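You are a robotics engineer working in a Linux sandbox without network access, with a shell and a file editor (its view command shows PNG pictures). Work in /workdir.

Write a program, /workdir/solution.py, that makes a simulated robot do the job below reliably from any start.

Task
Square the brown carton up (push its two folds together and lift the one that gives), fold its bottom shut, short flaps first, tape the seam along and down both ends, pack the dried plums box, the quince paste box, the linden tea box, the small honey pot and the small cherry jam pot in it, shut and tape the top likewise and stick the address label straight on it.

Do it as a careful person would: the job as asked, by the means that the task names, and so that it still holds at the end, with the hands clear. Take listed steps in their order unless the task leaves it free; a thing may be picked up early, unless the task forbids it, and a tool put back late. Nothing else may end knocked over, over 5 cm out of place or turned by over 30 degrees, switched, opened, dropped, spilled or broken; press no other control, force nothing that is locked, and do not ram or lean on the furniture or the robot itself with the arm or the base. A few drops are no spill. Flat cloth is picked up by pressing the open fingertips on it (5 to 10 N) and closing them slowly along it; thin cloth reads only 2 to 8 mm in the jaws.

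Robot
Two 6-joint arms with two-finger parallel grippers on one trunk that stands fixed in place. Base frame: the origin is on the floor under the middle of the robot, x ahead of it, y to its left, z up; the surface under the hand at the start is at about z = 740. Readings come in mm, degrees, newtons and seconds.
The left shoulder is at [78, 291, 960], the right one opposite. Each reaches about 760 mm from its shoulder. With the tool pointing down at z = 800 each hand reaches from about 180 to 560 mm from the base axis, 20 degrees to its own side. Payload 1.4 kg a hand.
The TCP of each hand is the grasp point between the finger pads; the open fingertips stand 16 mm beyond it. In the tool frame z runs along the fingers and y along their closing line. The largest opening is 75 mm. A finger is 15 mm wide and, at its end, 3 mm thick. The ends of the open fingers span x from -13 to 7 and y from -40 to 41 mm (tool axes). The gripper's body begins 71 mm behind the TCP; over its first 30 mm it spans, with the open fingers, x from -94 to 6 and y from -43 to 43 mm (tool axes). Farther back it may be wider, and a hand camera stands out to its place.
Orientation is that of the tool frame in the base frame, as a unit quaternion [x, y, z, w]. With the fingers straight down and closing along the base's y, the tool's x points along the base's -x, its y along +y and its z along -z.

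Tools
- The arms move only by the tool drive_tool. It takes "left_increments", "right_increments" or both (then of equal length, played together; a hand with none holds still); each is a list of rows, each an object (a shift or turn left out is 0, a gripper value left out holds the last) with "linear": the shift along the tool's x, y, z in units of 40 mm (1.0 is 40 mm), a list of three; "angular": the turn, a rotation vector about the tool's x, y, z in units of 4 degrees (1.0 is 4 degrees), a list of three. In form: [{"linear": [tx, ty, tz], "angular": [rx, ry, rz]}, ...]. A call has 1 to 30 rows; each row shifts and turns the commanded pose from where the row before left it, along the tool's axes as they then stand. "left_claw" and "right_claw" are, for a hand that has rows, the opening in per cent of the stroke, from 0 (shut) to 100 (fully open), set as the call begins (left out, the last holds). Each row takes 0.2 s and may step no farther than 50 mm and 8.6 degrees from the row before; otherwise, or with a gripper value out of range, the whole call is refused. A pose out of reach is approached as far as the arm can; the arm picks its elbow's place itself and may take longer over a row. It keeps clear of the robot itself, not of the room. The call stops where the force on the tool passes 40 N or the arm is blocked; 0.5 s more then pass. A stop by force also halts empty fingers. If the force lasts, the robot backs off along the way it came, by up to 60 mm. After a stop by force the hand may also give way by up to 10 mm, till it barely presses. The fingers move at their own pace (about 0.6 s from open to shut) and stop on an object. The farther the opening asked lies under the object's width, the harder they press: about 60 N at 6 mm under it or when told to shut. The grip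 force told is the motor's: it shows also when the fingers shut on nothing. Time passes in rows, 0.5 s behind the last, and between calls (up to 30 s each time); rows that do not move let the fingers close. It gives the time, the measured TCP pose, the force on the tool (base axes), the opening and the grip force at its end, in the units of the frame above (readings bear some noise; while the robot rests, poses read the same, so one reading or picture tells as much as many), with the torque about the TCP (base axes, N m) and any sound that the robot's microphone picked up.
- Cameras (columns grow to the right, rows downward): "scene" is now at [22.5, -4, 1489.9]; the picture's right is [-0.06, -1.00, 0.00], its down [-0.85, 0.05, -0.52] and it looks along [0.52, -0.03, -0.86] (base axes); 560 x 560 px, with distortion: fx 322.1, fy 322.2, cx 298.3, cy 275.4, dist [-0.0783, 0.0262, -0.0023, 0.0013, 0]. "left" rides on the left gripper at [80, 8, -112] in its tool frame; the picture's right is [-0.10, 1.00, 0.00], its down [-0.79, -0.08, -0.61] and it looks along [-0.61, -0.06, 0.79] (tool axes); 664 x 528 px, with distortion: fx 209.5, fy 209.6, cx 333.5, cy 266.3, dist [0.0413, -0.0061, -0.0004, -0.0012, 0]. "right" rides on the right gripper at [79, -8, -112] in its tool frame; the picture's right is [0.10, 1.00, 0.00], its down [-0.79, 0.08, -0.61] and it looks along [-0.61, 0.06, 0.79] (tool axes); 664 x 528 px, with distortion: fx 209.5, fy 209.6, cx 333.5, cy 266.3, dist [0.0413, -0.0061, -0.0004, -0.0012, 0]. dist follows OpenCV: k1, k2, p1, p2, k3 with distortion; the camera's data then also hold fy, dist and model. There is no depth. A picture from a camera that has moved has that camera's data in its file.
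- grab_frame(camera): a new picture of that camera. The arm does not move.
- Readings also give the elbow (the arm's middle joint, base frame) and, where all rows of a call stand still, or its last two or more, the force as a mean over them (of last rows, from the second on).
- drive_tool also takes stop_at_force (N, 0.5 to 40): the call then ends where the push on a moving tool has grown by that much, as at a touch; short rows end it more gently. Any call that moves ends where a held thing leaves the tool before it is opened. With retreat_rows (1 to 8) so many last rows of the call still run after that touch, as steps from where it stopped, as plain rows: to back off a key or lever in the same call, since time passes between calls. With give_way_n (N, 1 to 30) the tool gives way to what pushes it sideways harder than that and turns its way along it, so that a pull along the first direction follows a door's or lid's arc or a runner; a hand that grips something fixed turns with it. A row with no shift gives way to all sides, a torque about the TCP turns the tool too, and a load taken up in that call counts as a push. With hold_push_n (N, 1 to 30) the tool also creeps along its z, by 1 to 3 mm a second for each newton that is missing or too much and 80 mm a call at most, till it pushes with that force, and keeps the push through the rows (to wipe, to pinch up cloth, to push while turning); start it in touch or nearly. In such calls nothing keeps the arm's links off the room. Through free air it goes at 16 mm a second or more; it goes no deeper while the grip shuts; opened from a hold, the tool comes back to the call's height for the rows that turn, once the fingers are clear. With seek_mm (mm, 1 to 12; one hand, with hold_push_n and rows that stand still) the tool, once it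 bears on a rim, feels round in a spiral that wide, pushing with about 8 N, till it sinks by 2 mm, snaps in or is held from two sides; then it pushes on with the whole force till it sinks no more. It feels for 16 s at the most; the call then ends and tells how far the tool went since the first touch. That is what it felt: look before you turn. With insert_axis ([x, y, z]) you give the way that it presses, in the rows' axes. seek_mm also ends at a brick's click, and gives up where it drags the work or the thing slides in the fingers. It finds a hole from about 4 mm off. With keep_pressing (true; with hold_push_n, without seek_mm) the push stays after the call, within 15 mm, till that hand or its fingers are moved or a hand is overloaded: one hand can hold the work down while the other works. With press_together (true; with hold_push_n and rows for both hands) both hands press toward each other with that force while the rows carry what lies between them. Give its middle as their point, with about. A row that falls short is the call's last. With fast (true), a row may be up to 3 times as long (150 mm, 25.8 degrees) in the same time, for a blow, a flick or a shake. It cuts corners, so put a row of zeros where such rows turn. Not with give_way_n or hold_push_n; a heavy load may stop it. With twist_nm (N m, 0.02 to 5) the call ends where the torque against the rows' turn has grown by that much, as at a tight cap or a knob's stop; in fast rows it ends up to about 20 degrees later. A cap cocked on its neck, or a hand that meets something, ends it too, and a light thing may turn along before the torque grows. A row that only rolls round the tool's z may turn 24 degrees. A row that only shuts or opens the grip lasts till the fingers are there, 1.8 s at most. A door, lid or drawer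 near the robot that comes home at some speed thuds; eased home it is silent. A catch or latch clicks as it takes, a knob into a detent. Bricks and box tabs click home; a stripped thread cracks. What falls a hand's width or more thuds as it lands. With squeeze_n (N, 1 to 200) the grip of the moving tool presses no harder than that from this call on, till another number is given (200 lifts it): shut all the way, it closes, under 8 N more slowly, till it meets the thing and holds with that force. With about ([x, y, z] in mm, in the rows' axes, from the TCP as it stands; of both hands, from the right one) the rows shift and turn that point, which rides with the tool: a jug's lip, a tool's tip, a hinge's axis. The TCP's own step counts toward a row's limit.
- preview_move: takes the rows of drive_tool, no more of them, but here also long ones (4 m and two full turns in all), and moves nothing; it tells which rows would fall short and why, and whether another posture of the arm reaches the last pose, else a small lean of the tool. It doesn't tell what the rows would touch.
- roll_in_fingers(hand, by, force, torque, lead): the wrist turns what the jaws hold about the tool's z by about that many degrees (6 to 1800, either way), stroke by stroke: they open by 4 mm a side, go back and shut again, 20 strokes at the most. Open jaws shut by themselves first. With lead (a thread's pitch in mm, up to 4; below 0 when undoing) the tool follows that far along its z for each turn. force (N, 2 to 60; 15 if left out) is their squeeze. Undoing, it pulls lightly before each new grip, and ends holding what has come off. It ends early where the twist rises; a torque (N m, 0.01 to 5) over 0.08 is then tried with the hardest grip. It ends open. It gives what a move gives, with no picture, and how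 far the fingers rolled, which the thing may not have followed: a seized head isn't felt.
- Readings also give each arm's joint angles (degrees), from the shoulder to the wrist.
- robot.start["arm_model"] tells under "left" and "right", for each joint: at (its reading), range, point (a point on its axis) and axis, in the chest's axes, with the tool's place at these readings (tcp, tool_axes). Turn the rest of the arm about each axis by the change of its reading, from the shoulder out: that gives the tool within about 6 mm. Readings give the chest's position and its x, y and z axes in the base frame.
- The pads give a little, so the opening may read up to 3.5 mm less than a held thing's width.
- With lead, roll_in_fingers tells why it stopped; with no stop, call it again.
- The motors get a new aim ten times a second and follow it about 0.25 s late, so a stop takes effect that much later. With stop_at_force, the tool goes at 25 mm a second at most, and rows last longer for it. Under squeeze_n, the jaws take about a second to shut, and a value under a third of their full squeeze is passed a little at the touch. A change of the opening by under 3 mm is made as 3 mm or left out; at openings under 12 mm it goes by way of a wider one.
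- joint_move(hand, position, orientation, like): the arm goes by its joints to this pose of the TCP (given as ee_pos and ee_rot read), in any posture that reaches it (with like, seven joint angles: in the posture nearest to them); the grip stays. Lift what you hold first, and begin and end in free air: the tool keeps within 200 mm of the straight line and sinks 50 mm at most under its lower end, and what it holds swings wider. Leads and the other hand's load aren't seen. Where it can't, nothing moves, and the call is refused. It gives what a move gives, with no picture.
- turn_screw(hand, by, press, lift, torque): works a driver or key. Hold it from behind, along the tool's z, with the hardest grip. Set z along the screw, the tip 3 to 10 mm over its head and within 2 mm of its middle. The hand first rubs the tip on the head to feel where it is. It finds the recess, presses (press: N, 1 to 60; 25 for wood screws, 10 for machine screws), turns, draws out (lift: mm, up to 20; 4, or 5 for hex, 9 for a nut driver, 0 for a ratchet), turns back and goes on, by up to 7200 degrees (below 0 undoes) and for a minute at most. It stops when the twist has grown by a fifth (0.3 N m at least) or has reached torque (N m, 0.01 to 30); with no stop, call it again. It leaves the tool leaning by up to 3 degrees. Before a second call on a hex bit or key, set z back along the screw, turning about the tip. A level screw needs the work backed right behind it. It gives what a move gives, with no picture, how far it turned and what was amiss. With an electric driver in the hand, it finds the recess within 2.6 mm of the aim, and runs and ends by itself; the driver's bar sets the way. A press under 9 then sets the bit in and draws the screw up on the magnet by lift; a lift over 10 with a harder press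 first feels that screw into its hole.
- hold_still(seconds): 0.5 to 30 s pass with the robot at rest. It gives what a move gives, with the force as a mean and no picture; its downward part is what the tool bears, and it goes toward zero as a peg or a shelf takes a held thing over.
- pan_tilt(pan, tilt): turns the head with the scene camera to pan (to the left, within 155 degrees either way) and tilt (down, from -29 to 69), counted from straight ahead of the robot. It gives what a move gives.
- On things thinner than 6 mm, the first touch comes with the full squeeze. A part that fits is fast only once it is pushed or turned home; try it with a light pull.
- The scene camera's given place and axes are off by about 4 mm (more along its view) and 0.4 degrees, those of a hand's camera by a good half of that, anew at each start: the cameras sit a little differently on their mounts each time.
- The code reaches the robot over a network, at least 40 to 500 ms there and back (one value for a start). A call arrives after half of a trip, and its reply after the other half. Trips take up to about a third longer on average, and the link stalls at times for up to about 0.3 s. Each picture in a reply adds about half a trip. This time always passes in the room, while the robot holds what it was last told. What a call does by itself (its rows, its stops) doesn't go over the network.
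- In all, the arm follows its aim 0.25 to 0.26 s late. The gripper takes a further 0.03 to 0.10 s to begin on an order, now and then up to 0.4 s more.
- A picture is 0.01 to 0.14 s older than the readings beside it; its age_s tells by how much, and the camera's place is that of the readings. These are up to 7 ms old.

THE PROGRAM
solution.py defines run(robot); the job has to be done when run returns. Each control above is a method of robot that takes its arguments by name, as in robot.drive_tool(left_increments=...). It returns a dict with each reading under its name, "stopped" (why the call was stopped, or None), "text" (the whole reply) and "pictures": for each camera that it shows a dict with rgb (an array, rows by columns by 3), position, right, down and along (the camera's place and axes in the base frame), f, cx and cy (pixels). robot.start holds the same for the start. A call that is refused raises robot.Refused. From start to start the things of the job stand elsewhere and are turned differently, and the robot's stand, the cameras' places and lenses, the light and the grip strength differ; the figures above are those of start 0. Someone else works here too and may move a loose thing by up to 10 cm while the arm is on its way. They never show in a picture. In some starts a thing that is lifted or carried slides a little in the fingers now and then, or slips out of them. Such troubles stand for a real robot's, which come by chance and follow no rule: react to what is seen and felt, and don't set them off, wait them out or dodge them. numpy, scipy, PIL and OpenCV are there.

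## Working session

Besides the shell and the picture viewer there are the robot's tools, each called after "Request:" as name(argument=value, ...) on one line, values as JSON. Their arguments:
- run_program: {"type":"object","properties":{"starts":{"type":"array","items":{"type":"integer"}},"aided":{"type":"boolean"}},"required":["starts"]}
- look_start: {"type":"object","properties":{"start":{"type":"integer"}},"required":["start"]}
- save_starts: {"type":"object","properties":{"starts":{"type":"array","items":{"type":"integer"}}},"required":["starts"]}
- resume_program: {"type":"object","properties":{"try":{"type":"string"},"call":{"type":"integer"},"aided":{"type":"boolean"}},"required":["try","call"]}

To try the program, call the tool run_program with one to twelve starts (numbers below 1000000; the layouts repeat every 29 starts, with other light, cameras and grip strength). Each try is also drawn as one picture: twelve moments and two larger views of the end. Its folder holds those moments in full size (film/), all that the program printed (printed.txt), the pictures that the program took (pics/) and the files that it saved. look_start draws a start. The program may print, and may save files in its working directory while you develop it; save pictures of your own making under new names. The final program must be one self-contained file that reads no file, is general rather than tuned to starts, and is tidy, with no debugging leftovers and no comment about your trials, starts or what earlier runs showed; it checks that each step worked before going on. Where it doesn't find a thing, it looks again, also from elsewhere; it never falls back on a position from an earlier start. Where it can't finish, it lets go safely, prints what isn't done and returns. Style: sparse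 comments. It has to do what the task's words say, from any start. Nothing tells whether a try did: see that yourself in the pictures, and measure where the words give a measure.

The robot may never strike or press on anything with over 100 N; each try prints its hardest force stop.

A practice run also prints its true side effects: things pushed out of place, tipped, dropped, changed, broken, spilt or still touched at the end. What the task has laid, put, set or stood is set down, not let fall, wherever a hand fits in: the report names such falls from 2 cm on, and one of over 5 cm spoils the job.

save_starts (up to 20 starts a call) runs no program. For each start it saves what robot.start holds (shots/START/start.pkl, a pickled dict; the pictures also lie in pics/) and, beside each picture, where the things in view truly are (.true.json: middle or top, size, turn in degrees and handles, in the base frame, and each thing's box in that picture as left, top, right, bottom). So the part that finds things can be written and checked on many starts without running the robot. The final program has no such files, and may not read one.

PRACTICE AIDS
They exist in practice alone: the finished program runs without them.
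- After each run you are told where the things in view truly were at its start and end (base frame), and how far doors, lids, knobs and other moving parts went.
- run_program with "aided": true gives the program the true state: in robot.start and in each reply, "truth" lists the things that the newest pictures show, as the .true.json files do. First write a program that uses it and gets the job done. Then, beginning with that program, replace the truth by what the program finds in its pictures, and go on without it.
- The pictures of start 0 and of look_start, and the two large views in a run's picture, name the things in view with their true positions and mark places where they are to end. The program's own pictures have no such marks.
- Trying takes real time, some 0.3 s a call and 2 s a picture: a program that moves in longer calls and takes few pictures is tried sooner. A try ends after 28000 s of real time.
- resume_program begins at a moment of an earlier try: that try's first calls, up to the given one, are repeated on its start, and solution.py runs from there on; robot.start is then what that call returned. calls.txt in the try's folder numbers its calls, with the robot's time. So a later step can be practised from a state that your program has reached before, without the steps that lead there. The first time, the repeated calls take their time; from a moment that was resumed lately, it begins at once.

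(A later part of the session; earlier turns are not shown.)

```bash
cd /workdir && cat src/b_motion.py src/c_carton.py src/f_plan.py
```

```text
from a_core import *


# ---------------------------------------------------------------- moving

class Mover:
    """Both arms, and the blocks that free moves keep clear of."""

    def __init__(self, robot):
        self.robot, self.reply = robot, robot.start
        self.arms = {side: Arm(robot.start, side) for side in SIDES}
        self.left, self.right = self.arms['left'], self.arms['right']
        self.blocks = {'table': [block(frame([650, 0, TABLE - 50]), [800, 2000, 100])]}
        self.dice, self.sounds = np.random.default_rng(0), []

    def take(self, reply):
        self.reply = reply
        self.sounds += [sound for sound in ('rip', 'snap') for row in reply['text'].split('\n') if row.startswith('heard') and sound in row]
        for arm in self.arms.values():
            arm.read(reply)
        return reply

    def wait(self, seconds):
        self.take(self.robot.hold_still(seconds=seconds))

    def other(self, arm):
        return self.right if arm is self.left else self.left

    def self_room(self, arm, q):
        """The robot keeps clear of itself by its readings."""
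        balls = arm.balls(q - arm.offset)
        balls[..., :3] = apply(inverse(arm.base), balls[..., :3])
        body = np.min([box_distance(balls[:, 10:], *b).min(-1) for b in BODY], 0)
        return np.minimum(body - 31, ball_distance(balls[:, LINK_BALLS:], balls[:, :5]) - 15)

    def distance(self, balls, ignore=()):
        return np.min([box_distance(balls, *b).min(-1) for name, blocks in self.blocks.items() if name not in ignore for b in blocks], 0)

    def room(self, arm, q, margin=18):
        """For each row of joint angles, the clearance in mm beyond the margins."""
        balls, other = arm.balls(q), self.other(arm)
        return np.min([self.self_room(arm, q), ball_distance(balls, other.balls(other.aim)) - 35, self.distance(balls) - margin], 0)

    def drive(self, paths, leads=None, rest=2, preview=False, regardless=False, **options):
        """Plays joint paths, one for each arm that moves. With preview, it moves nothing and returns False if the robot objects."""
        count = max(map(len, paths.values())) + rest
        leads = {arm: padded((leads or {}).get(arm, [arm.lead]), count) for arm in paths}
        saved = {arm: dict(vars(arm)) for arm in paths}
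        steps = {arm: arm.rows(padded(path, count), leads[arm]) for arm, path in paths.items()}
        rows = {arm: [] for arm in paths}
        for i in range(count):
            longest = max(len(s[i]) for s in steps.values())
            for arm in paths:
                rows[arm] += steps[arm][i] + [{}] * (longest - len(steps[arm][i]))
        count = len(rows[arm])
        for i, part in enumerate(np.array_split(np.arange(count), -(-count // 30))):
            call = {arm.side + '_increments': [rows[arm][k] for k in part] for arm in paths}
            if preview and not i and 'fall short' in self.robot.preview_move(**call)['text']:
                for arm in paths:
                    vars(arm).update(saved[arm])
                return False
            reply = self.take(self.robot.drive_tool(**call, **options))
            if reply['stopped'] or 'out of reach' in reply['text']:
                for arm in self.arms.values():
                    arm.reset()
                if not (regardless and 'left the tool' in reply['text']):
                    raise Trouble(reply['stopped'] or 'an arm fell short of its path')
                done = sum(np.abs(np.array(padded(path, len(leads[arm]))) - arm.q).sum(1) for arm, path in paths.items()).argmin()
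                return self.drive({arm: padded(path, len(leads[arm]))[done:] for arm, path in paths.items()},
                                  {arm: leads[arm][done:] for arm in paths}, regardless=True)
        return True

    def anchor(self, arm):
        """Makes the robot's commanded pose known again; for a hand in free air."""
        arm.sent = arm.nominal(arm.sent_q)
        spin = Rotation.from_matrix(arm.sent[:3, :3]).as_quat()
        self.take(self.robot.joint_move(hand=arm.side, position=arm.sent[:3, 3].tolist(), orientation=spin.tolist()))
        arm.anchored = True

    def push(self, *moves, most=MOST_LEAD, **options):
        """Each move is (arm, poses) or (arm, poses, forces that the tool is to exert along them)."""
        paths, leads = {}, {}
        for arm, poses, *forces in moves:
            paths[arm] = arm.solve(poses)
            if paths[arm] is None:
                raise Trouble('the %s hand cannot reach along its path' % arm.side)
            forces = np.asarray(forces[0] if forces else np.zeros(3), float)
            forces = np.broadcast_to(forces, (len(poses), forces.shape[-1]))
            lead = np.array([arm.give(q, force) for q, force in zip(paths[arm], forces)])
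            leads[arm] = lead * most / np.abs(lead).max(1, keepdims=True, initial=most)
        return self.drive(paths, leads, **options)

    def slide(self, arm, *poses, mm=12, **options):
        return self.push((arm, route([arm.goal, *poses], mm)), **options)

    def roomier(self, arm, pose):
        """The nearest pose, from this one back or up, that leaves room for the errors of a free move."""
        behind, above = ways(range(0, 61, 12), range(0, 61, 12))
        poses = lifted(back(pose, behind), above)
        q, reach = arm.joints(poses)
        room = np.minimum(self.room(arm, q), 0) - 999 * (reach < 2) - 999 * (np.abs(q - q[0]).max(1) > 30)
        return poses[(room - (behind + above) / 20).argmax()]

    def travel(self, arm, goal, pace=6):
        """A free move around the known blocks, to joint angles."""
        start = self.roomier(arm, arm.goal)
        if not np.allclose(start, arm.goal):
            self.slide(arm, start)
        ends = np.minimum(self.room(arm, [arm.aim, goal]), 0)

        def free(a, b):
            path = joint_line(a, b, 2.5)
            near = np.linalg.norm(arm.forward(path)[:, None, :3, 3] - arm.forward([arm.aim, goal])[:, :3, 3], axis=-1)
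            return (self.room(arm, path) >= np.minimum(ends - 3 + near / 8, 0).min(-1)).all()

        for stops in self.detours(arm, goal, free):
            arm.bias = np.zeros(6)
            path = np.vstack([joint_line(a, b, pace) for a, b in zip(stops, stops[1:])])
            if self.drive({arm: path}, {arm: [np.zeros(6)]}, preview=True):
                return arm.anchored or self.anchor(arm)
        raise Trouble('no free way for the %s hand' % arm.side)

    def come(self, arm, pose):
        """To a pose in free air, exactly."""
        near = self.roomier(arm, pose)
        if arm.solve([pose, near]) is None:
            raise Trouble('the %s hand cannot reach a pose' % arm.side)
        self.travel(arm, arm.solve(near))
        self.settle(arm, 3)
        if not np.allclose(near, pose):
            self.slide(arm, pose)
        self.settle(arm, times=2)

    def detours(self, arm, goal, free):
        start = arm.aim
        if free(start, goal):
            yield [start, goal]
        spread = self.dice.normal(size=(500, 6)) * [14, 18, 20, 22, 15, 20] * self.dice.uniform(.3, 2, (500, 1))
        vias = start + (goal - start) * self.dice.uniform(size=(500, 1)) + spread + [0, -10, -8, 0, 0, 0]
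        vias = np.clip(vias, *(arm.limits + arm.offset[:, None] + [3, -3]).T)
        vias = vias[self.room(arm, vias) > 0]
        cost = sum(np.linalg.norm((vias - end) * [1.5, 1.5, 1, .7, .5, .3], axis=1) for end in (start, goal))
        outs, ins = [], []
        for via in vias[np.argsort(cost)]:
            leaves, arrives = free(start, via), free(via, goal)
            if leaves and arrives:
                yield [start, via, goal]
            outs += [via] * int(leaves)
            ins += [via] * int(arrives)
        for a, b in itertools.product(outs[:20], ins[:20]):
            if free(a, b):
                yield [start, a, b, goal]

    def grip(self, arm, mm, **options):
        self.take(self.robot.drive_tool(**{arm.side + '_increments': [{}], arm.side + '_claw': mm / .75}, **options))
        arm.asked, before = mm, mm
        for _ in range(6):
            if abs(arm.width - before) < .4:
                break
            before = arm.width
            self.wait(.5)
        return arm.width

    def settle(self, arm, mm=1.5, times=4):
        """Takes out what friction and sag have left of the error, in free air."""
        for _ in range(times):
            error = arm.aim - arm.q
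            if np.linalg.norm(gap(arm.pose, arm.goal) * [1, 1, 1, 1.5, 1.5, 1.5]) < mm:
                return
            off = np.abs(error) > .12
            turned = off & (arm.rub * error < 0)
            arm.bias = arm.bias + error * (off & ~turned) * .9
            arm.rub = np.where(off, np.sign(error), arm.rub)
            self.drive({arm: [arm.aim]}, rest=1)


def padded(rows, count):
    return list(rows) + [rows[-1]] * (count - len(rows))


def joint_line(a, b, degrees):
    return np.linspace(a, b, int(np.abs((b - a) * [1.3, 1.3, 1, .8, .8, .6]).max() / degrees) + 2)[1:]
from b_motion import *


# ---------------------------------------------------------------- the carton

HALF = np.array([111.7, 76.5, 50.5])      # to the middle of the card; x runs along the seam
FLAP, CARD = 75.5, 3.5
OUTSIDE = HALF + CARD / 2
ON_FLAPS, ON_BOTTOM = TABLE + HALF[2] + FLAP, TABLE + OUTSIDE[2]      # heights of its middle
SHORT_FLAPS, LONG_FLAPS = ((1, 0), (-1, 0)), ((0, 1), (0, -1))
FLAPS = SHORT_FLAPS + LONG_FLAPS
FOOT = [cuboid([-OUTSIDE[0], -OUTSIDE[1], 0], [OUTSIDE[0], OUTSIDE[1], 100])]


def flat_carton():
    """Seen with the long wall of its lower layer on the left; x runs from its bottom flaps to its top flaps."""
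    blocks = []
    for a, b, wall in (([-35, 1.75], [185, 1.75], 50.7), ([-185, 11], [35, 11], 50.7), ([35, 11], [185, 5.5], 47.2), ([-185, 7], [-35, 1.75], 47.2)):
        a, b = np.r_[0, a], np.r_[0, b]
        middle, width = frame((a + b) / 2, np.c_[X, unit(b - a), np.cross(X, unit(b - a))]), np.linalg.norm(b - a)
        blocks.append(block(middle, [2 * wall, width, CARD]))
        blocks += [block(middle @ frame(X * end * (wall + FLAP / 2)), [FLAP, width - 6, CARD]) for end in (-1, 1)]
    return blocks


FLAT, FLAT_FOOT = flat_carton(), [cuboid([-126, -185, 0], [126, 185, 8])]
LOWER_WALL = frame([0, 75, 0])      # in the frame of the flat carton


def tube(base, angle):
    """The carton lying on a long wall, whose middle is at base, and opened by this angle."""
    rise = turn(X, -angle) @ -Y * 2 * HALF[1]
    a, b = np.array([[0, HALF[0], CARD / 2], [0, -HALF[0], CARD / 2]])
    corners = [a, b, b + rise, a + rise]
    return [block(base @ frame((p + q) / 2, np.c_[X, unit(q - p), np.cross(X, unit(q - p))]), [2 * (HALF[2] + FLAP), np.linalg.norm(q - p), CARD])
            for p, q in zip(corners, corners[1:] + corners[:1])]


def flap_frame(box, flap, angle):
    """At an upper flap's hinge: x along it, y out of the flap's outer face, z toward its free edge."""
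    out = np.array([*flap, 0.])
    return box @ frame(out * HALF + Z * (HALF[2] - CARD * abs(flap[0])), np.c_[np.cross(out, Z), out, Z] @ turn(X, angle))


def panels(box, angles):
    """The walls, down to the table, and then the upper flaps as blocks."""
    walls, flaps = [], []
    for flap in FLAPS:
        width, hinge = 2 * HALF[abs(flap[0])], flap_frame(box, flap, 0)
        depth = hinge[2, 3] - TABLE
        walls.append(block(hinge @ frame([0, 0, -depth / 2]), [width + CARD, CARD, depth]))
        flaps.append(block(flap_frame(box, flap, angles[flap]) @ frame([0, 0, FLAP / 2]), [width - 7, CARD, FLAP]))
    return walls + flaps


def solid(box, above=0.):
    """The standing carton as one block, up to so far above its walls."""
    return moved(box, [cuboid([-OUTSIDE[0], -OUTSIDE[1], TABLE - box[2, 3]], OUTSIDE + Z * above)])
from e_eyes import *


# ---------------------------------------------------------------- planning

ROOMY, GOOD = 22, 11      # room, roughly in mm to spare
EASY, UNEASE = np.array([0, 30, 90, 20, 90, 0]), np.array([0, .005, .005, .01, .015, .005])
CELL, ORIGIN = 4, np.array([0, -900])
CHART = grid(np.arange(0, 1100, CELL), np.arange(-900, 900, CELL), TABLE, 0)


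def around(wish, reach=(150, 180, 30)):
    """Places (x, y, yaw) about a wished one, and their costs."""
    offsets = ways(*[np.arange(-r, r + 1, step) for r, step in zip(reach, (15, 15, 6))]).T
    return wish + offsets, np.linalg.norm(offsets * [1, 1, 2.5], axis=1)


def screen(point, normal, thick=16):
    """An upright partition that keeps two hands apart."""
    return block(frame(point + Z * 200, turn(Z, heading(normal))), [thick, 420, 600])


def blend(axes, marks, values):
    return Slerp(marks, Rotation.from_matrix(axes))(np.clip(values, marks[0], marks[-1])).as_matrix()


class Planner(Eyes):
    def clearance(self, arm, q, near, ignore, excuse):
        """The hand works close to the near blocks, and may touch them with what lies within excuse of its tip. Near balls are the other arm."""
        balls = arm.balls(q)
        away = np.linalg.norm((hand_balls(arm.width)[:, :3] - TIP)[:, ::2], axis=1)
        spare = np.r_[np.full(LINK_BALLS, 4), np.interp(away, [0, 80], [16, 6]), np.full(len(arm.load), 24)]
        excused = spare + np.pad(99 * (away < excuse), (LINK_BALLS, len(arm.load)))
        room = [self.self_room(arm, q) * 3 + 6, self.distance(balls, (*ignore, 'table')), (box_distance(balls, *self.blocks['table'][0]) + spare).min(-1)]
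        room += [(box_distance(balls, *b) + excused).min(-1) if isinstance(b, tuple) else ball_distance(balls, b) - 25 for b in near]
        return np.min(room, 0)

    def pick(self, arm, stages, cost=0., ignore=('carton',), excuse=10, **state):
        """The room of the best way through some stages, and its index. A stage is (a tool pose for each way, what is near)."""
        q, reach = arm.joints(np.reshape(np.broadcast_arrays(*[poses for poses, _ in stages]), (len(stages), -1, 4, 4)))
        room = np.minimum(reach.min(0) * 1.5, ROOMY) - 99 * (np.abs(np.diff(q, axis=0)).max((0, 2), initial=0) > 100)
        cost = cost + np.abs(q - EASY).mean(0) @ UNEASE

        def loss(ways):
            return (ROOMY - room[ways]) ** 2 / 20 + cost[ways]

        order = np.argsort(loss(slice(None)))
        best, least = order[0], np.inf
        with arm.as_if(**state):
            for some in np.split(order[room[order] > -2][:700], range(8, 700, 50)):
                for row, (_, near) in zip(q, stages):
                    some = some[loss(some) < least]
                    if len(some):
                        room[some] = np.minimum(room[some], self.clearance(arm, row[some], near, ignore, excuse))
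                if len(some) and loss(some).min() < least:
                    best, least = some[loss(some).argmin()], loss(some).min()
        return room[best], best

    def stroke(self, arm, keys):
        """Room and tool axes for the closed tip at each key (a place, what is near), turning as little as it can."""
        layers, total = [], 0
        for place, near in keys:
            q, reach = arm.joints(tip_at(place, ATTITUDES))
            some = np.flatnonzero((reach > 1) & (ATTITUDES[:, 2, 2] < -.45))
            if not len(some):
                return -99, None
            with arm.as_if(width=0):
                room = np.minimum(np.minimum(reach[some] * 1.5, ROOMY), self.clearance(arm, q[some], near, ('carton',), 10))
            kept = np.argsort(2 * np.abs(q[some] - EASY) @ UNEASE - room)[:400]
            some, room, before = some[kept], room[kept], None
            if layers:
                change = np.linalg.norm((q[some, None] - layers[-1][1]) * [1, 1, 1, 1, 1, .6], axis=-1)
                steps = total + (change / 15) ** 2
                before, total = steps.argmin(1), steps.min(1)
            total = total + (ROOMY - room) ** 2 / 10
            layers.append((some, q[some], before, room))
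        index, axes, least = total.argmin(), [], ROOMY
        for some, _, before, room in layers[::-1]:
            axes.insert(0, ATTITUDES[some[index]])
            least, index = min(least, room[index]), None if before is None else before[index]
        return least, np.array(axes)

    def balls_at(self, arm, poses, **state):
        with arm.as_if(**state):
            return arm.balls(arm.joints(poses)[0])

    def gauge(self, body, ignore, overhang, reserved=()):
        """A function that tells how far a body, stood at places (x, y, yaw), keeps from other things and from the table's edge."""
        blocks = [b for name, blocks in self.blocks.items() if name not in (*ignore, 'table') for b in blocks] + list(reserved)
        pose, half = self.table
        chart = overhang - box_distance(CHART, pose, half + Z * 999)
        for pose, half in blocks:
            chart = np.minimum(chart, box_distance(CHART + [0, 0, max(0, pose[2, 3] - half[2] - TABLE), 0], pose, half))
        points = np.vstack([apply(pose, ways(*[np.linspace(-h, h, int(h / 14) + 2) for h in half[:2]], [0]).T) for pose, half in body])

        def leeway(places):
            x, y, yaw = np.reshape(places, (-1, 3)).T
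            spots = np.c_[x, y][:, None] + points[:, :2] @ turn(Z, -yaw)[:, :2, :2]
            cells = np.clip(np.rint((spots - ORIGIN) / CELL).astype(int), 0, np.array(chart.shape) - 1)
            return chart[cells[..., 0], cells[..., 1]].min(1)

        return leeway

    def site(self, leeway, places, cost, judge, tries=50):
        """The cheapest free place where the judge finds good room, or else the roomiest: its room and its pose."""
        free = leeway(places)
        places = places[free > 4][np.argsort((cost + 3 * np.clip(30 - free, 0, None))[free > 4])]
        best = (-99, None)
        for count in range(tries):
            if not len(places) or best[0] >= GOOD - count * 4 / tries:
                break
            room = judge(stand(*places[0]))
            best = max(best, (room, stand(*places[0])), key=lambda b: b[0])
            places = places[np.linalg.norm((places - places[0]) * [1, 1, 2.5], axis=1) > np.clip((GOOD - room) * 2.5, 20, 60)]
        return best

    def way(self, leeway, start, end):
        """Places along a free way from one pose to another, in short steps."""
        start, end = spot(start), spot(end)
        end[2] = start[2] + wrap(end[2] - start[2])
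        vias = start + (end - start) * self.dice.uniform(size=(600, 3)) + self.dice.normal(size=(600, 3)) * [50, 50, 8]
        vias[0] = (start + end) / 2
        lengths = np.linalg.norm(np.array([vias - start, vias - end]) * [1, 1, 2.5], axis=-1)
        least, best = np.minimum(leeway([start, end]) - 1, 10), (-np.inf, None)
        for i in np.argsort(lengths.sum(0)):
            steps = (lengths[:, i] // 7 + 2).astype(int)
            places = np.vstack([np.linspace(start, vias[i], steps[0]), np.linspace(vias[i], end, steps[1])[1:]])
            spare = (leeway(places) - np.minimum(10, np.minimum(least[0] + np.arange(len(places)), least[1] + np.arange(len(places))[::-1]))).min()
            best = max(best, (spare, places), key=lambda b: b[0])
            if spare >= 0:
                break
        if best[0] < -14:
            raise Trouble('no free way for the carton')
        return best[1]
```

```bash
cd /workdir && cat src/g_hands.py src/h_folding.py
```

```text
from f_plan import *


# ---------------------------------------------------------------- taking, putting and sliding things

STAND_OFF, PINCH_WIDTH = 55, 30


def grasps(thing):
    """Tool poses in the thing's frame as the fingers arrive and once they have turned it square, and their costs."""
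    if thing.weight > 2:
        along, lean = ways((12, 4, -4, -12), (35, 28, 42, 50, 20, 12, 4))
        poses = frame(xyz(along, 0, 26), turn(Y, -lean) @ DOWN)
        return poses, poses, np.abs(along - 12) * .3 + np.abs(lean - 35) * .1
    yaw, lean, sway, twist = ways(range(0, 360, 15 if thing.round else 180), range(0, 51, 10), (0, -8, 8, -16, 16), [0] if thing.round else (0, -12, 12, -24, 24))
    place, pad = Z * (thing.size[2] - 9), [-3, 0, 3]
    arriving = tip_at(place, turn(Z, yaw + twist) @ turn(Y, -lean) @ turn(X, sway) @ DOWN, pad)
    return arriving, tip_at(place, turn(Z, yaw) @ turn(Y, -lean) @ DOWN, pad), np.abs(lean - 10) * .08 + np.abs(sway) * .3 + np.abs(twist) * .25


def pinches(ends_only=False):
    """Pinches of a long flap, in its frame: at its ends, and from above."""
    end, slant, flip, radius = ways((-1, 1), range(40, 111, 10), (0, 180), (58, 46))
    ends = frame(xyz(97 * end, 0, radius), turn(Y, slant * end) @ DOWN @ turn(Z, flip))
    along, slant, flip = ways((0, -45, 45), range(-45, 46, 15), (0, 180))
    return ends if ends_only else np.concatenate([frame(xyz(along, 0, 50), turn(Y, slant) @ DOWN @ turn(Z, flip)), ends])


def pressing(leans):
    """Tool axes that set the end of the fingers, which grips, on a level face."""
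    yaw, lean, sway = ways(range(0, 360, 15), leans, (0, -12, 12))
    return turn(Z, yaw) @ turn(Y, -lean) @ turn(X, sway) @ DOWN, np.abs(lean) * .05 + np.abs(sway) * .15


def enough(room, what):
    if room < 0:
        raise Trouble('there is no room to ' + what)


class Hands(Planner):
    def __init__(self, robot):
        super().__init__(robot)
        self.reserved = []

    def arm_for(self, thing):
        return self.right if thing.round or thing is self.gun else self.left

    def reach(self, arm, pose, opening, mm=STAND_OFF, thing=None):
        """To a pose along the fingers; where it is a thing's, after a last look at that."""
        self.grip(arm, opening, squeeze_n=200)
        self.come(arm, back(pose, mm))
        if thing:
            grasp = inverse(thing.pose) @ pose
            self.confirm(arm, thing)
            pose = thing.pose @ grasp
            self.slide(arm, back(pose, mm * .6))
        self.slide(arm, pose, mm=8)
        self.settle(arm)
        return pose

    def release(self, arm, opening, mm=STAND_OFF):
        self.grip(arm, opening, squeeze_n=200)
        arm.hold(None)
        self.slide(arm, back(arm.goal, mm))

    def lean_on(self, arm, first, last):
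        """Changes the force with which the hand presses down, where it is."""
        self.push((arm, [arm.goal] * 4, np.outer(np.linspace(first, last, 5)[1:], -Z)))

    def plan_taking(self, thing, pose, tools, cost=0., ignore=()):
        stages = [(back(pose @ tools, mm), moved(pose, thing.body)) for mm in (STAND_OFF, 0)] + [(lifted(pose @ tools, 45), [])]
        return self.pick(self.arm_for(thing), stages, cost, (thing.name, *ignore), excuse=35, width=75 - 19 * (thing is self.gun))

    def choose_grasp(self, thing, tools, squared, cost=0.):
        room, way = self.plan_taking(thing, thing.pose, tools, cost)
        enough(room, 'take the ' + thing.name)
        return tools[way], squared[way]

    def take_up(self, thing, tool, grasp):
        arm, gun = self.arm_for(thing), thing is self.gun
        pose = self.reach(arm, thing.pose @ tool, 56 if gun else 75, thing=thing)
        self.grip(arm, 0, squeeze_n=200 if gun else 15)
        arm.hold(thing, grasp)
        self.place(thing, None)
        self.check_held(arm, pose @ inverse(grasp))
        self.slide(arm, lifted(pose, 15), mm=4)
        self.slide(arm, lifted(pose, 45))
        self.check_held(arm, pose @ inverse(grasp))

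    def check_held(self, arm, last=None):
        thing = arm.thing
        if not -7 < arm.width - thing.size[1] < 5:
            self.place(thing, stand(*spot(arm.pose @ inverse(arm.grasp) if last is None else last)))
            arm.hold(None)
            raise Trouble('the %s is not in the hand' % thing.name)

    def put_down(self, arm, pose):
        thing, tool = arm.thing, pose @ arm.grasp
        self.come(arm, lifted(tool, 40))
        self.check_held(arm)
        self.slide(arm, lifted(tool, 8), lifted(tool, -2), mm=5)
        arm.weight = 0
        self.push((arm, [tool] * 3))
        self.place(thing, pose)
        self.release(arm, min(75, arm.width + 24))

    def free_site(self, thing, places, cost, needs, ignore=()):
        """A place where the thing can be set down and taken with each of some sets of grasps."""
        def judge(pose):
            return min(self.plan_taking(thing, pose, tools, ignore=ignore)[0] for tools in needs)

        arm = self.arm_for(thing)
        for tools in needs:
            if tools.ndim == 2:
                fits = np.minimum(*[arm.joints(lifted(stand(*places.T) @ tools, mm))[1] for mm in (0, 45)]) > 7
                places, cost = places[fits], cost[fits]
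        leeway = self.gauge(thing.body, (thing.name, *ignore), 25 if thing is self.gun else -10, self.reserved)
        room, pose = self.site(leeway, places, cost, judge, 100)
        enough(room, 'set the %s down' % thing.name)
        return pose

    def drag(self, arms, places, height, holds, near=(), ignore=('carton',)):
        """Slides something along places, or as far as the hands can, with their tips pressing on it at one of the sets of points."""
        axes, cost = pressing((-12, 0, 12, 24, 32) + (38, 44) * (len(arms) == 1))
        best = (-99,)
        for share, hold in itertools.product((1, .6, .35), holds):
            poses = stand(*places[:max(2, int(len(places) * share))].T, height)
            points = (poses[:, :3, :3] @ np.transpose(hold)).transpose(2, 0, 1) + poses[:, :3, 3]
            points = points[np.argsort(-points[..., 1].mean(1))]
            keys = [(0, 30)] + [(k, 0) for k in np.linspace(0, len(poses) - 1, 7).astype(int)]
            nears = [moved(poses[k], near) + [screen(points[:, k].mean(0), points[0, k] - points[-1, k])] * (len(arms) - 1) for k, _ in keys]
            picks = [self.pick(arm, [(tip_at(own[k] + Z * up, axes), blocks) for (k, up), blocks in zip(keys, nears)], cost, ignore, width=0)
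                     for arm, own in zip(arms, points)]
            best = max(best, (min(picks)[0] + share * 4, points, [axes[way] for _, way in picks]), key=lambda b: b[0])
            if min(picks)[0] >= GOOD - 2:
                break
        enough(best[0] - 4, 'slide the ' + ignore[0])
        paths = [(arm, tip_at(own, way)) for arm, own, way in zip(arms, *best[1:])]
        for arm, path in paths:
            self.grip(arm, 0)
            self.come(arm, lifted(path[0], 30))
        self.push(*[(arm, line(arm.goal, path[0], 6)) for arm, path in paths])
        self.push(*[(arm, [path[0]] * 3, np.outer([2, 5, 7], -Z)) for arm, path in paths])
        moves = []
        for arm, path in paths:
            ahead = np.gradient(path[:, :3, 3], axis=0)
            moves.append((arm, path, ahead / (np.linalg.norm(ahead, axis=1, keepdims=True) + .5) * 4 - Z * 7))
        self.push(*moves)
        self.push(*[(arm, [path[-1]] * 3, np.outer([5, 2, 0], -Z)) for arm, path in paths])
        self.push(*[(arm, line(path[-1], lifted(path[-1], 30))) for arm, path in paths])
        return stand(*places[len(paths[0][1]) - 1])

    def coax(self, thing):
        """Slides a thing that the fingers cannot get round to where they can."""
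        def judge(pose):
            if leeway(np.linspace(here, spot(pose), 12)).min() < min(leeway(here)[0] - 3, 6):
                return -10
            return min(self.plan_taking(thing, frame(short * (thing.pose - pose)[:3, 3]) @ pose, grasps(thing)[0])[0] for short in (0, .3))

        here, leeway = spot(thing.pose), self.gauge(thing.body, [thing.name], -10)
        room, goal = self.site(leeway, *around(here, (120, 120, 0)), judge, 80)
        enough(room, 'take the ' + thing.name)
        holds = [[(x, 0, 0)] for x in (0, 12, -12)]
        self.place(thing, self.drag([self.arm_for(thing)], np.linspace(here, spot(goal), 16), TABLE + thing.size[2], holds, ignore=[thing.name]))

    def pinch(self, arm, pose, opening=PINCH_WIDTH, mm=45):
        self.reach(arm, pose, opening, mm)
        if not 1.2 < self.grip(arm, 0) < 7:
            raise Trouble('the fingers have missed the flap')

    def carry(self, places):
        """Slides the open carton along places, or as far as a hand can, by one of its long flaps."""
        grips, best = pinches(), (-99,)
        for share, flap, arm in itertools.product((1, .6, .35), LONG_FLAPS[::-1], self.arms.values()):
            boxes = stand(*places[:max(2, int(len(places) * share))].T, self.box[2, 3])
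            stages = [(back(flap_frame(boxes[k], flap, self.angles[flap]) @ grips, mm), panels(boxes[k], self.angles))
                      for k, mm in ((0, 45), (0, 0), (len(boxes) // 2, 0), (-1, 0), (-1, 45))]
            room, way = self.pick(arm, stages, np.abs(grips[:, 0, 3]) * .03, width=20)
            best = max(best, (room + share * 4, arm, flap_frame(boxes, flap, self.angles[flap]) @ grips[way], boxes[-1]), key=lambda b: b[0])
            if room >= GOOD - 2:
                break
        room, arm, path, box = best
        enough(room - 4, 'move the carton')
        self.pinch(arm, path[0])
        self.push((arm, [*lifted(path, 2), path[-1]]))
        self.note(box)
        self.settle(arm, times=2)
        self.release(arm, PINCH_WIDTH, 45)

    def ready(self, plan, wish, reach=(150, 180, 30)):
        """Moves the standing carton till the plan has room, and gives the plan's details."""
        height, leeway = self.box[2, 3] - TABLE, self.gauge(FOOT, ['carton'], 15, self.reserved)
        for least in 9, 5, 3, 3, -99:
            room, *details = plan(self.box)
            fit = min(room, leeway(spot(self.box))[0] + 12)
            if fit >= least:
                break
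            better, goal = self.site(leeway, *around(wish, reach), lambda pose: plan(lifted(pose, height))[0])
            if better < fit + 2:
                break
            places = self.way(self.gauge(FOOT, ['carton'], 30), self.box, goal)
            if self.sealed:
                pairs = [[(x, y, 0), (-x, -y, 0)] for x, y in ((90, 0), (85, 45), (85, -45))]
                body = [cuboid(-OUTSIDE - Z * OUTSIDE, OUTSIDE * [1, 1, 0])]
                self.note(lifted(self.drag([self.left, self.right], places, self.box[2, 3] + OUTSIDE[2], pairs, body), height))
            else:
                self.carry(places)
            self.see_box()
        enough(room, 'work on the carton')
        return details
from g_hands import *


# ---------------------------------------------------------------- squaring, standing up and folding

HANGING = 68      # how steeply the carton hangs from a flap
CREASE_TIME = 10      # seconds that a crease is held so that it sets
STROKE = np.array([0, 30, 60, 90, 115, 135])
LONG_FOLD, LONG_REST = 76, 43


def stopping(base, angle, out=0., up=0.):
    """The left hand at the fold that stays on the table."""
    place = xyz(0, 113 + out, up + np.interp(angle, [60, 115], [-2, 0]))
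    return base @ tip_at(place, turn(X, -np.interp(angle, [60, 120], [30, 58])) @ DOWN, Z * 15)


def lifting(base, angle, out=0., up=0.):
    """The right hand at the fold that gives."""
    axes = turn(X, np.interp(angle, [30, 90], [6, -18])) @ turn(Y, -np.interp(angle, [10, 70], [0, 20])) @ DOWN
    place = xyz(0, -110 - out, 6 + up) + turn(X, -angle) @ -Y * 150
    return base @ tip_at(place, axes, xyz(0, 6, np.interp(angle, [2, 60], [3, 5])))


def overfolding(base, angle, out=0.):
    """The right hand on the short wall, pushing the carton past square so that it springs back to square."""
    place = np.array([0, -110, 2]) + turn(X, -angle) @ [0, -128, -2 - out]
    return base @ tip_at(place, turn(X, np.interp(angle, [90, 110, 150], [18, 35, 25])) @ turn(Y, -20) @ DOWN, Z * 15)


def squeezing(base, angle):
    """The right hand's force, along the diagonal so that the carton does not tip."""
    diagonal = 220 * Y - turn(X, -angle) @ -Y * 150
    size = np.interp(angle, [8, 17, 30, 45, 60, 90], [22, 15, 8.5, 5.5, 4.2, 3.2]) / np.linalg.norm(diagonal, axis=-1)
    return (diagonal * size[..., None] + xyz(0, 0, -np.interp(angle, [20, 60, 90], [0, 1.2, 6]))) @ base[:3, :3].T


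def raising(base, goal, share):
    """The upper bottom flap's frame as the carton is swung up (share 0 to 1), set on an edge and tipped upright at goal (1 to 2)."""
    tilt, bend = np.interp(share, [0, 1, 2], [0, HANGING, 90]), np.interp(share, [0, .35, 1, 2], [22, 11, 9, -10])
    start, end = spot(base), spot(goal) - [0, 0, 90]
    end[2] = start[2] + wrap(end[2] - start[2])
    edge = np.array([HALF[2] + FLAP, 0, -OUTSIDE[1]])
    end[:2] += level(end[2])[:2] * (-(turn(Y, HANGING) @ edge)[0] - OUTSIDE[1])
    x, y, yaw = np.moveaxis(start + np.multiply.outer(np.minimum(share, 1), end - start), -1, 0)
    tipping = (turn(Y, np.minimum(tilt, HANGING)) @ edge)[..., 0]
    lift = np.interp(share, [0, .3, .8, 1, 2], [0, 14, 14, -2, 0])
    return stand(x, y, yaw) @ frame(xyz(tipping, 0, lift), turn(Y, tilt)) @ frame([-HALF[2], 0, HALF[1]] - edge, turn(Y, bend))


def raising_pinches():
    along, slant, flip, hinge = ways((-20, 0, 20), range(-40, 41, 10), (0, 180), (26, 34, 42))
    return frame(xyz(-hinge, along, 0), turn(Z, slant) @ pointing(X, -Z) @ turn(Z, flip)), np.abs(slant) * .08 + np.abs(along) * .03 + hinge * .15


def bars(flap):
    """The hand's slanted edge laid across both short flaps."""
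    sway, yaw = ways(range(-40, 41, 5), (-10, 0, 10))
    return tip_at([62, -16 * flap[1], 47], turn(Z, yaw) @ turn(X, sway) @ turn(Y, -52.5) @ DOWN @ turn(Z, 180), [-8, 0, 14])


class Folder(Hands):
    def plan_squaring(self, base):
        angles = 2, 30, 60, 90
        left = [(stopping(base, *key), []) for key in ((2, 6, 40), (2,), (128,), (110, 12, 4), (110, 22, 45))]
        right = [(lifting(base, 2, 12, 40), [])] + [(lifting(base, a), []) for a in angles] + [(overfolding(base, a), []) for a in (90, 128)]
        room = min(self.pick(arm, stages, width=0)[0] for arm, stages in ((self.left, left), (self.right, right)))
        return min(room, self.plan_raising(base, base @ stand(-20, 0, 90, 0), [0, .5])[0] + 2) if room > 0 else room

    def lay_out(self):
        """Slides the flat carton to where both hands can work on it."""
        leeway = self.gauge(FLAT_FOOT, ['carton'], 70)
        for least in 8, 6, 4, 3, 3:
            flat = self.base @ inverse(LOWER_WALL)
            room = min(self.plan_squaring(self.base), leeway(spot(flat))[0] + 20) - 99 * (abs(spot(flat)[2]) > 20)
            if room >= least or self.opening > 8:
                return
            better, goal = self.site(leeway, *around([450, -70, 0], (150, 150, 12)), lambda pose: self.plan_squaring(pose @ LOWER_WALL))
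            if better < room + 2:
                break
            enough(better, 'square the carton up')
            pairs = [[(x, y, 0), (-x, -y, 0)] for x, y in ((0, 150), (85, 125), (-85, 125), (105, 70), (-105, 70), (105, 0))]
            self.base = self.drag([self.left, self.right], self.way(self.gauge(FLAT_FOOT, ['carton'], 110), flat, goal), TABLE + 9, pairs) @ LOWER_WALL
            self.see_tube()
        enough(room, 'square the carton up')

    def square_up(self):
        self.see_tube()
        if self.opening > 84:
            return True
        self.lay_out()
        base, start, left, right, down = self.base, self.opening, self.left, self.right, -Z * 4

        def both(angles, poses, forces, share=1.):
            self.push((left, stopping(base, angles), down - forces * [share, share, 0]), (right, poses, forces), most=30, rest=0)

        for arm, place, out in (left, stopping, 6), (right, lifting, 12):
            self.grip(arm, 0)
            self.come(arm, place(base, start, out, 40))
            self.slide(arm, place(base, start, out, 2), mm=8)
            self.settle(arm, times=2)
        self.push((left, [stopping(base, start, 6)] * 3, np.outer([.4, .7, 1], down)))
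        closing = np.linspace(1, 0, 6)[1:]
        self.push((left, stopping(base, start, closing * 6), down), (right, lifting(base, start, closing * 12)))
        angles = np.full(10, start)
        both(angles, lifting(base, angles), np.outer(np.linspace(.1, 1, 10), squeezing(base, start)))
        angles = np.r_[3:11, 11:31:1.5, 32:91:2]
        angles = angles[angles >= start]
        both(angles, lifting(base, angles), squeezing(base, angles))
        poses = line(right.goal, overfolding(base, 90), 5, 4)
        both(np.full(len(poses), 90), poses, np.tile(base[:3, 1] * 3.3, (len(poses), 1)))
        angles = np.arange(92, 129, 2)
        forces = (turn(X, -angles) @ xyz(0, np.interp(angles, [92, 128], [0, 2.5]), np.interp(angles, [90, 175], [3.3, 5.5]))[..., None])[..., 0]
        both(angles, overfolding(base, angles), forces @ base[:3, :3].T, .7)
        self.wait(CREASE_TIME)
        self.opening, angles = 92, np.arange(126, 79, -3)
        self.push((left, stopping(base, np.maximum(angles, 110), np.linspace(0, 12, len(angles)), 4)), (right, overfolding(base, angles, 3)))
        self.blocks['carton'] = tube(base, self.opening)
        self.push(*[(arm, line(arm.goal, frame(base[:3, 1] * out + Z * 40) @ arm.goal)) for arm, out in ((left, 10), (right, -30))])

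    def plan_raising(self, base, goal, shares=(0, .35, .7, 1, 2)):
        grips, cost = raising_pinches()
        stages = [(raising(base, goal, share) @ grips, []) for share in shares]
        lying = [(pose, half + [8, 0, 0]) for pose, half in tube(base, 90)]
        stages = [(back(stages[0][0], mm), lying) for mm in (75, 0)] + stages[1:] + [(back(stages[-1][0], 60), [])]
        options = [(*self.pick(arm, stages, cost, width=70), arm) for arm in (self.right, self.left)]
        room, way, arm = max(options, key=lambda option: option[0])
        return room, arm, grips[way]

    def stand_up(self):
        if self.box is not None:
            try:
                self.see_box()
                return True
            except Trouble:
                self.box = None
        self.see_tube()
        if self.opening < 78:
            return self.square_up() and False
        base = self.base @ frame(-Y * HALF[1] * 2 * np.cos(np.radians(self.opening)))
        room, goal = self.site(self.gauge(FOOT, ['carton'], 0), *around([400, -70, 98]), lambda pose: self.plan_raising(base, pose)[0])
        enough(room, 'stand the carton up')
        _, arm, grip = self.plan_raising(base, goal)
        first = raising(base, goal, 0) @ grip
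        self.reach(arm, lifted(first, -1), 74, 75)
        self.push((arm, line(arm.goal, first, 1)[:3]), **{arm.side + '_claw': 0})
        if not 1.2 < self.grip(arm, 0) < 7:
            raise Trouble('the fingers have missed the flap')
        self.push((arm, raising(base, goal, np.r_[np.linspace(0, 1, 20)[1:], np.linspace(1, 2, 12)]) @ grip))
        self.note(lifted(goal, ON_FLAPS - TABLE))
        self.release(arm, 60, 60)

    def plan_short(self, box):
        plans = []
        for arm, flap in zip(self.arms.values(), SHORT_FLAPS):
            keys = [(apply(flap_frame(box, flap, angle), [0, 4, 55] if angle else [0, 26, 70]),
                     [*panels(box, {**self.angles, **dict.fromkeys(SHORT_FLAPS, angle)}), screen(box[:3, 3], box[:3, 0])]) for angle in STROKE]
            plans.append(self.stroke(arm, keys))
            if plans[-1][0] < 0:
                break
        return min(room for room, _ in plans) + 3, [axes for _, axes in plans]

    def fold_short(self):
        """Both short flaps at once and well past flat, as they spring back."""
        self.see_box()
        if min(self.angles[flap] for flap in SHORT_FLAPS) > 55:
            return True
        axes, = self.ready(self.plan_short, [400, -50, 95])
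        box, deepest = self.box, 135 if self.box[2, 3] == ON_FLAPS else 128

        def both(angles, out, force):
            for arm, flap, own in zip(self.arms.values(), SHORT_FLAPS, axes):
                faces = flap_frame(box, flap, np.array(angles, float))
                places = (faces @ frame(xyz(0, 4 + out, 55)))[..., :3, 3]
                yield arm, tip_at(places, blend(own, STROKE, angles)), -faces[:, :3, 1] * np.reshape(force, (-1, 1))

        first = min(0, *self.angles.values())
        for arm, poses, _ in both([first], 30, 0):
            self.grip(arm, 0)
            self.come(arm, poses[0])
        self.push(*both([first] * 5, np.linspace(24, 0, 5), 0))
        angles = np.r_[first:deepest:3, [deepest] * 4]
        self.push(*both(angles, 0, np.interp(angles, [0, 45, deepest - 1, deepest], [.5, 2, 2, 5])))
        self.note(box, dict.fromkeys(SHORT_FLAPS, 78))
        self.push(*both(np.linspace(deepest, 50, 16), 5, 0))
        self.push(*[(arm, line(arm.goal, frame(Z * 50 + box[:3, 0] * SIGN[arm.side] * 30) @ arm.goal)) for arm in self.arms.values()])

    def plan_long(self, box, flap):
        """The left hand turns the flap by its end; while the other long flap is still up, the right holds the short ones down."""
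        grips, angles = pinches(ends_only=True), {**self.angles, **dict.fromkeys(SHORT_FLAPS, 88)}
        stages = [(back(flap_frame(box, flap, angle) @ grips, mm), panels(box, {**angles, flap: angle}))
                  for angle, mm in ((self.angles[flap], 50), (self.angles[flap], 0), (36, 0), (LONG_FOLD, 0), (LONG_REST, 50))]
        room, way = self.pick(self.left, stages, (grips[:, 2, 3] < 50) * 2., width=12)
        if room < 0 or max(self.angles[other] for other in LONG_FLAPS) > 25:
            return room, grips[way], None
        holds, left = box @ bars(flap), self.balls_at(self.left, np.array([poses[way] for poses, _ in stages[1:3]]), width=3)
        near = [*panels(box, {**angles, flap: 30})[6:], *left]
        spare, hold = self.pick(self.right, [(holds, near), (lifted(holds, 45), near), (frame(Z * 100 - box[:3, 0] * 25) @ holds, near)], excuse=0, width=0)
        return min(room, spare + 2), grips[way], holds[hold]

    def fold_long(self, flap, wish):
        self.see_box()
        if self.angles[flap] > 25:
            return True
        grip, bar = self.ready(lambda box: self.plan_long(box, flap), wish)
        box, left, right, start = self.box, self.left, self.right, self.angles[flap]

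        def turning(first, last):
            faces = flap_frame(box, flap, np.linspace(first, last, int((last - first) / 3) + 2)[1:])
            poses, force = faces @ grip, -Z * 8
            torques = np.cross(faces[:, :3, 3] - poses[:, :3, 3], force) + faces[:, :3, 0] * 250
            self.push((left, poses, np.c_[np.tile(force, (len(poses), 1)), torques]))

        self.pinch(left, flap_frame(box, flap, start) @ grip, mm=50)
        if bar is not None:
            above, heights = frame(Z * 100 - box[:3, 0] * 25) @ bar, np.arange(40, -1, -4)
            self.grip(right, 0)
            self.come(right, above)
            self.slide(right, lifted(bar, 45))
            self.settle(right)
            self.push((right, lifted(bar, heights), np.outer(np.interp(heights, [0, 35], [5, 0]), -Z)))
        turning(start, 36)
        if bar is not None:
            self.slide(right, lifted(bar, 45), above)
            self.park(right)
        turning(36, LONG_FOLD)
        self.push((left, flap_frame(box, flap, np.linspace(LONG_FOLD, LONG_REST, 8)) @ grip))
        self.seen.update(dict.fromkeys(SHORT_FLAPS, 86))
        self.note(box, {**dict.fromkeys(SHORT_FLAPS, 86), flap: LONG_REST - 3})
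        self.release(left, PINCH_WIDTH, 50)
```

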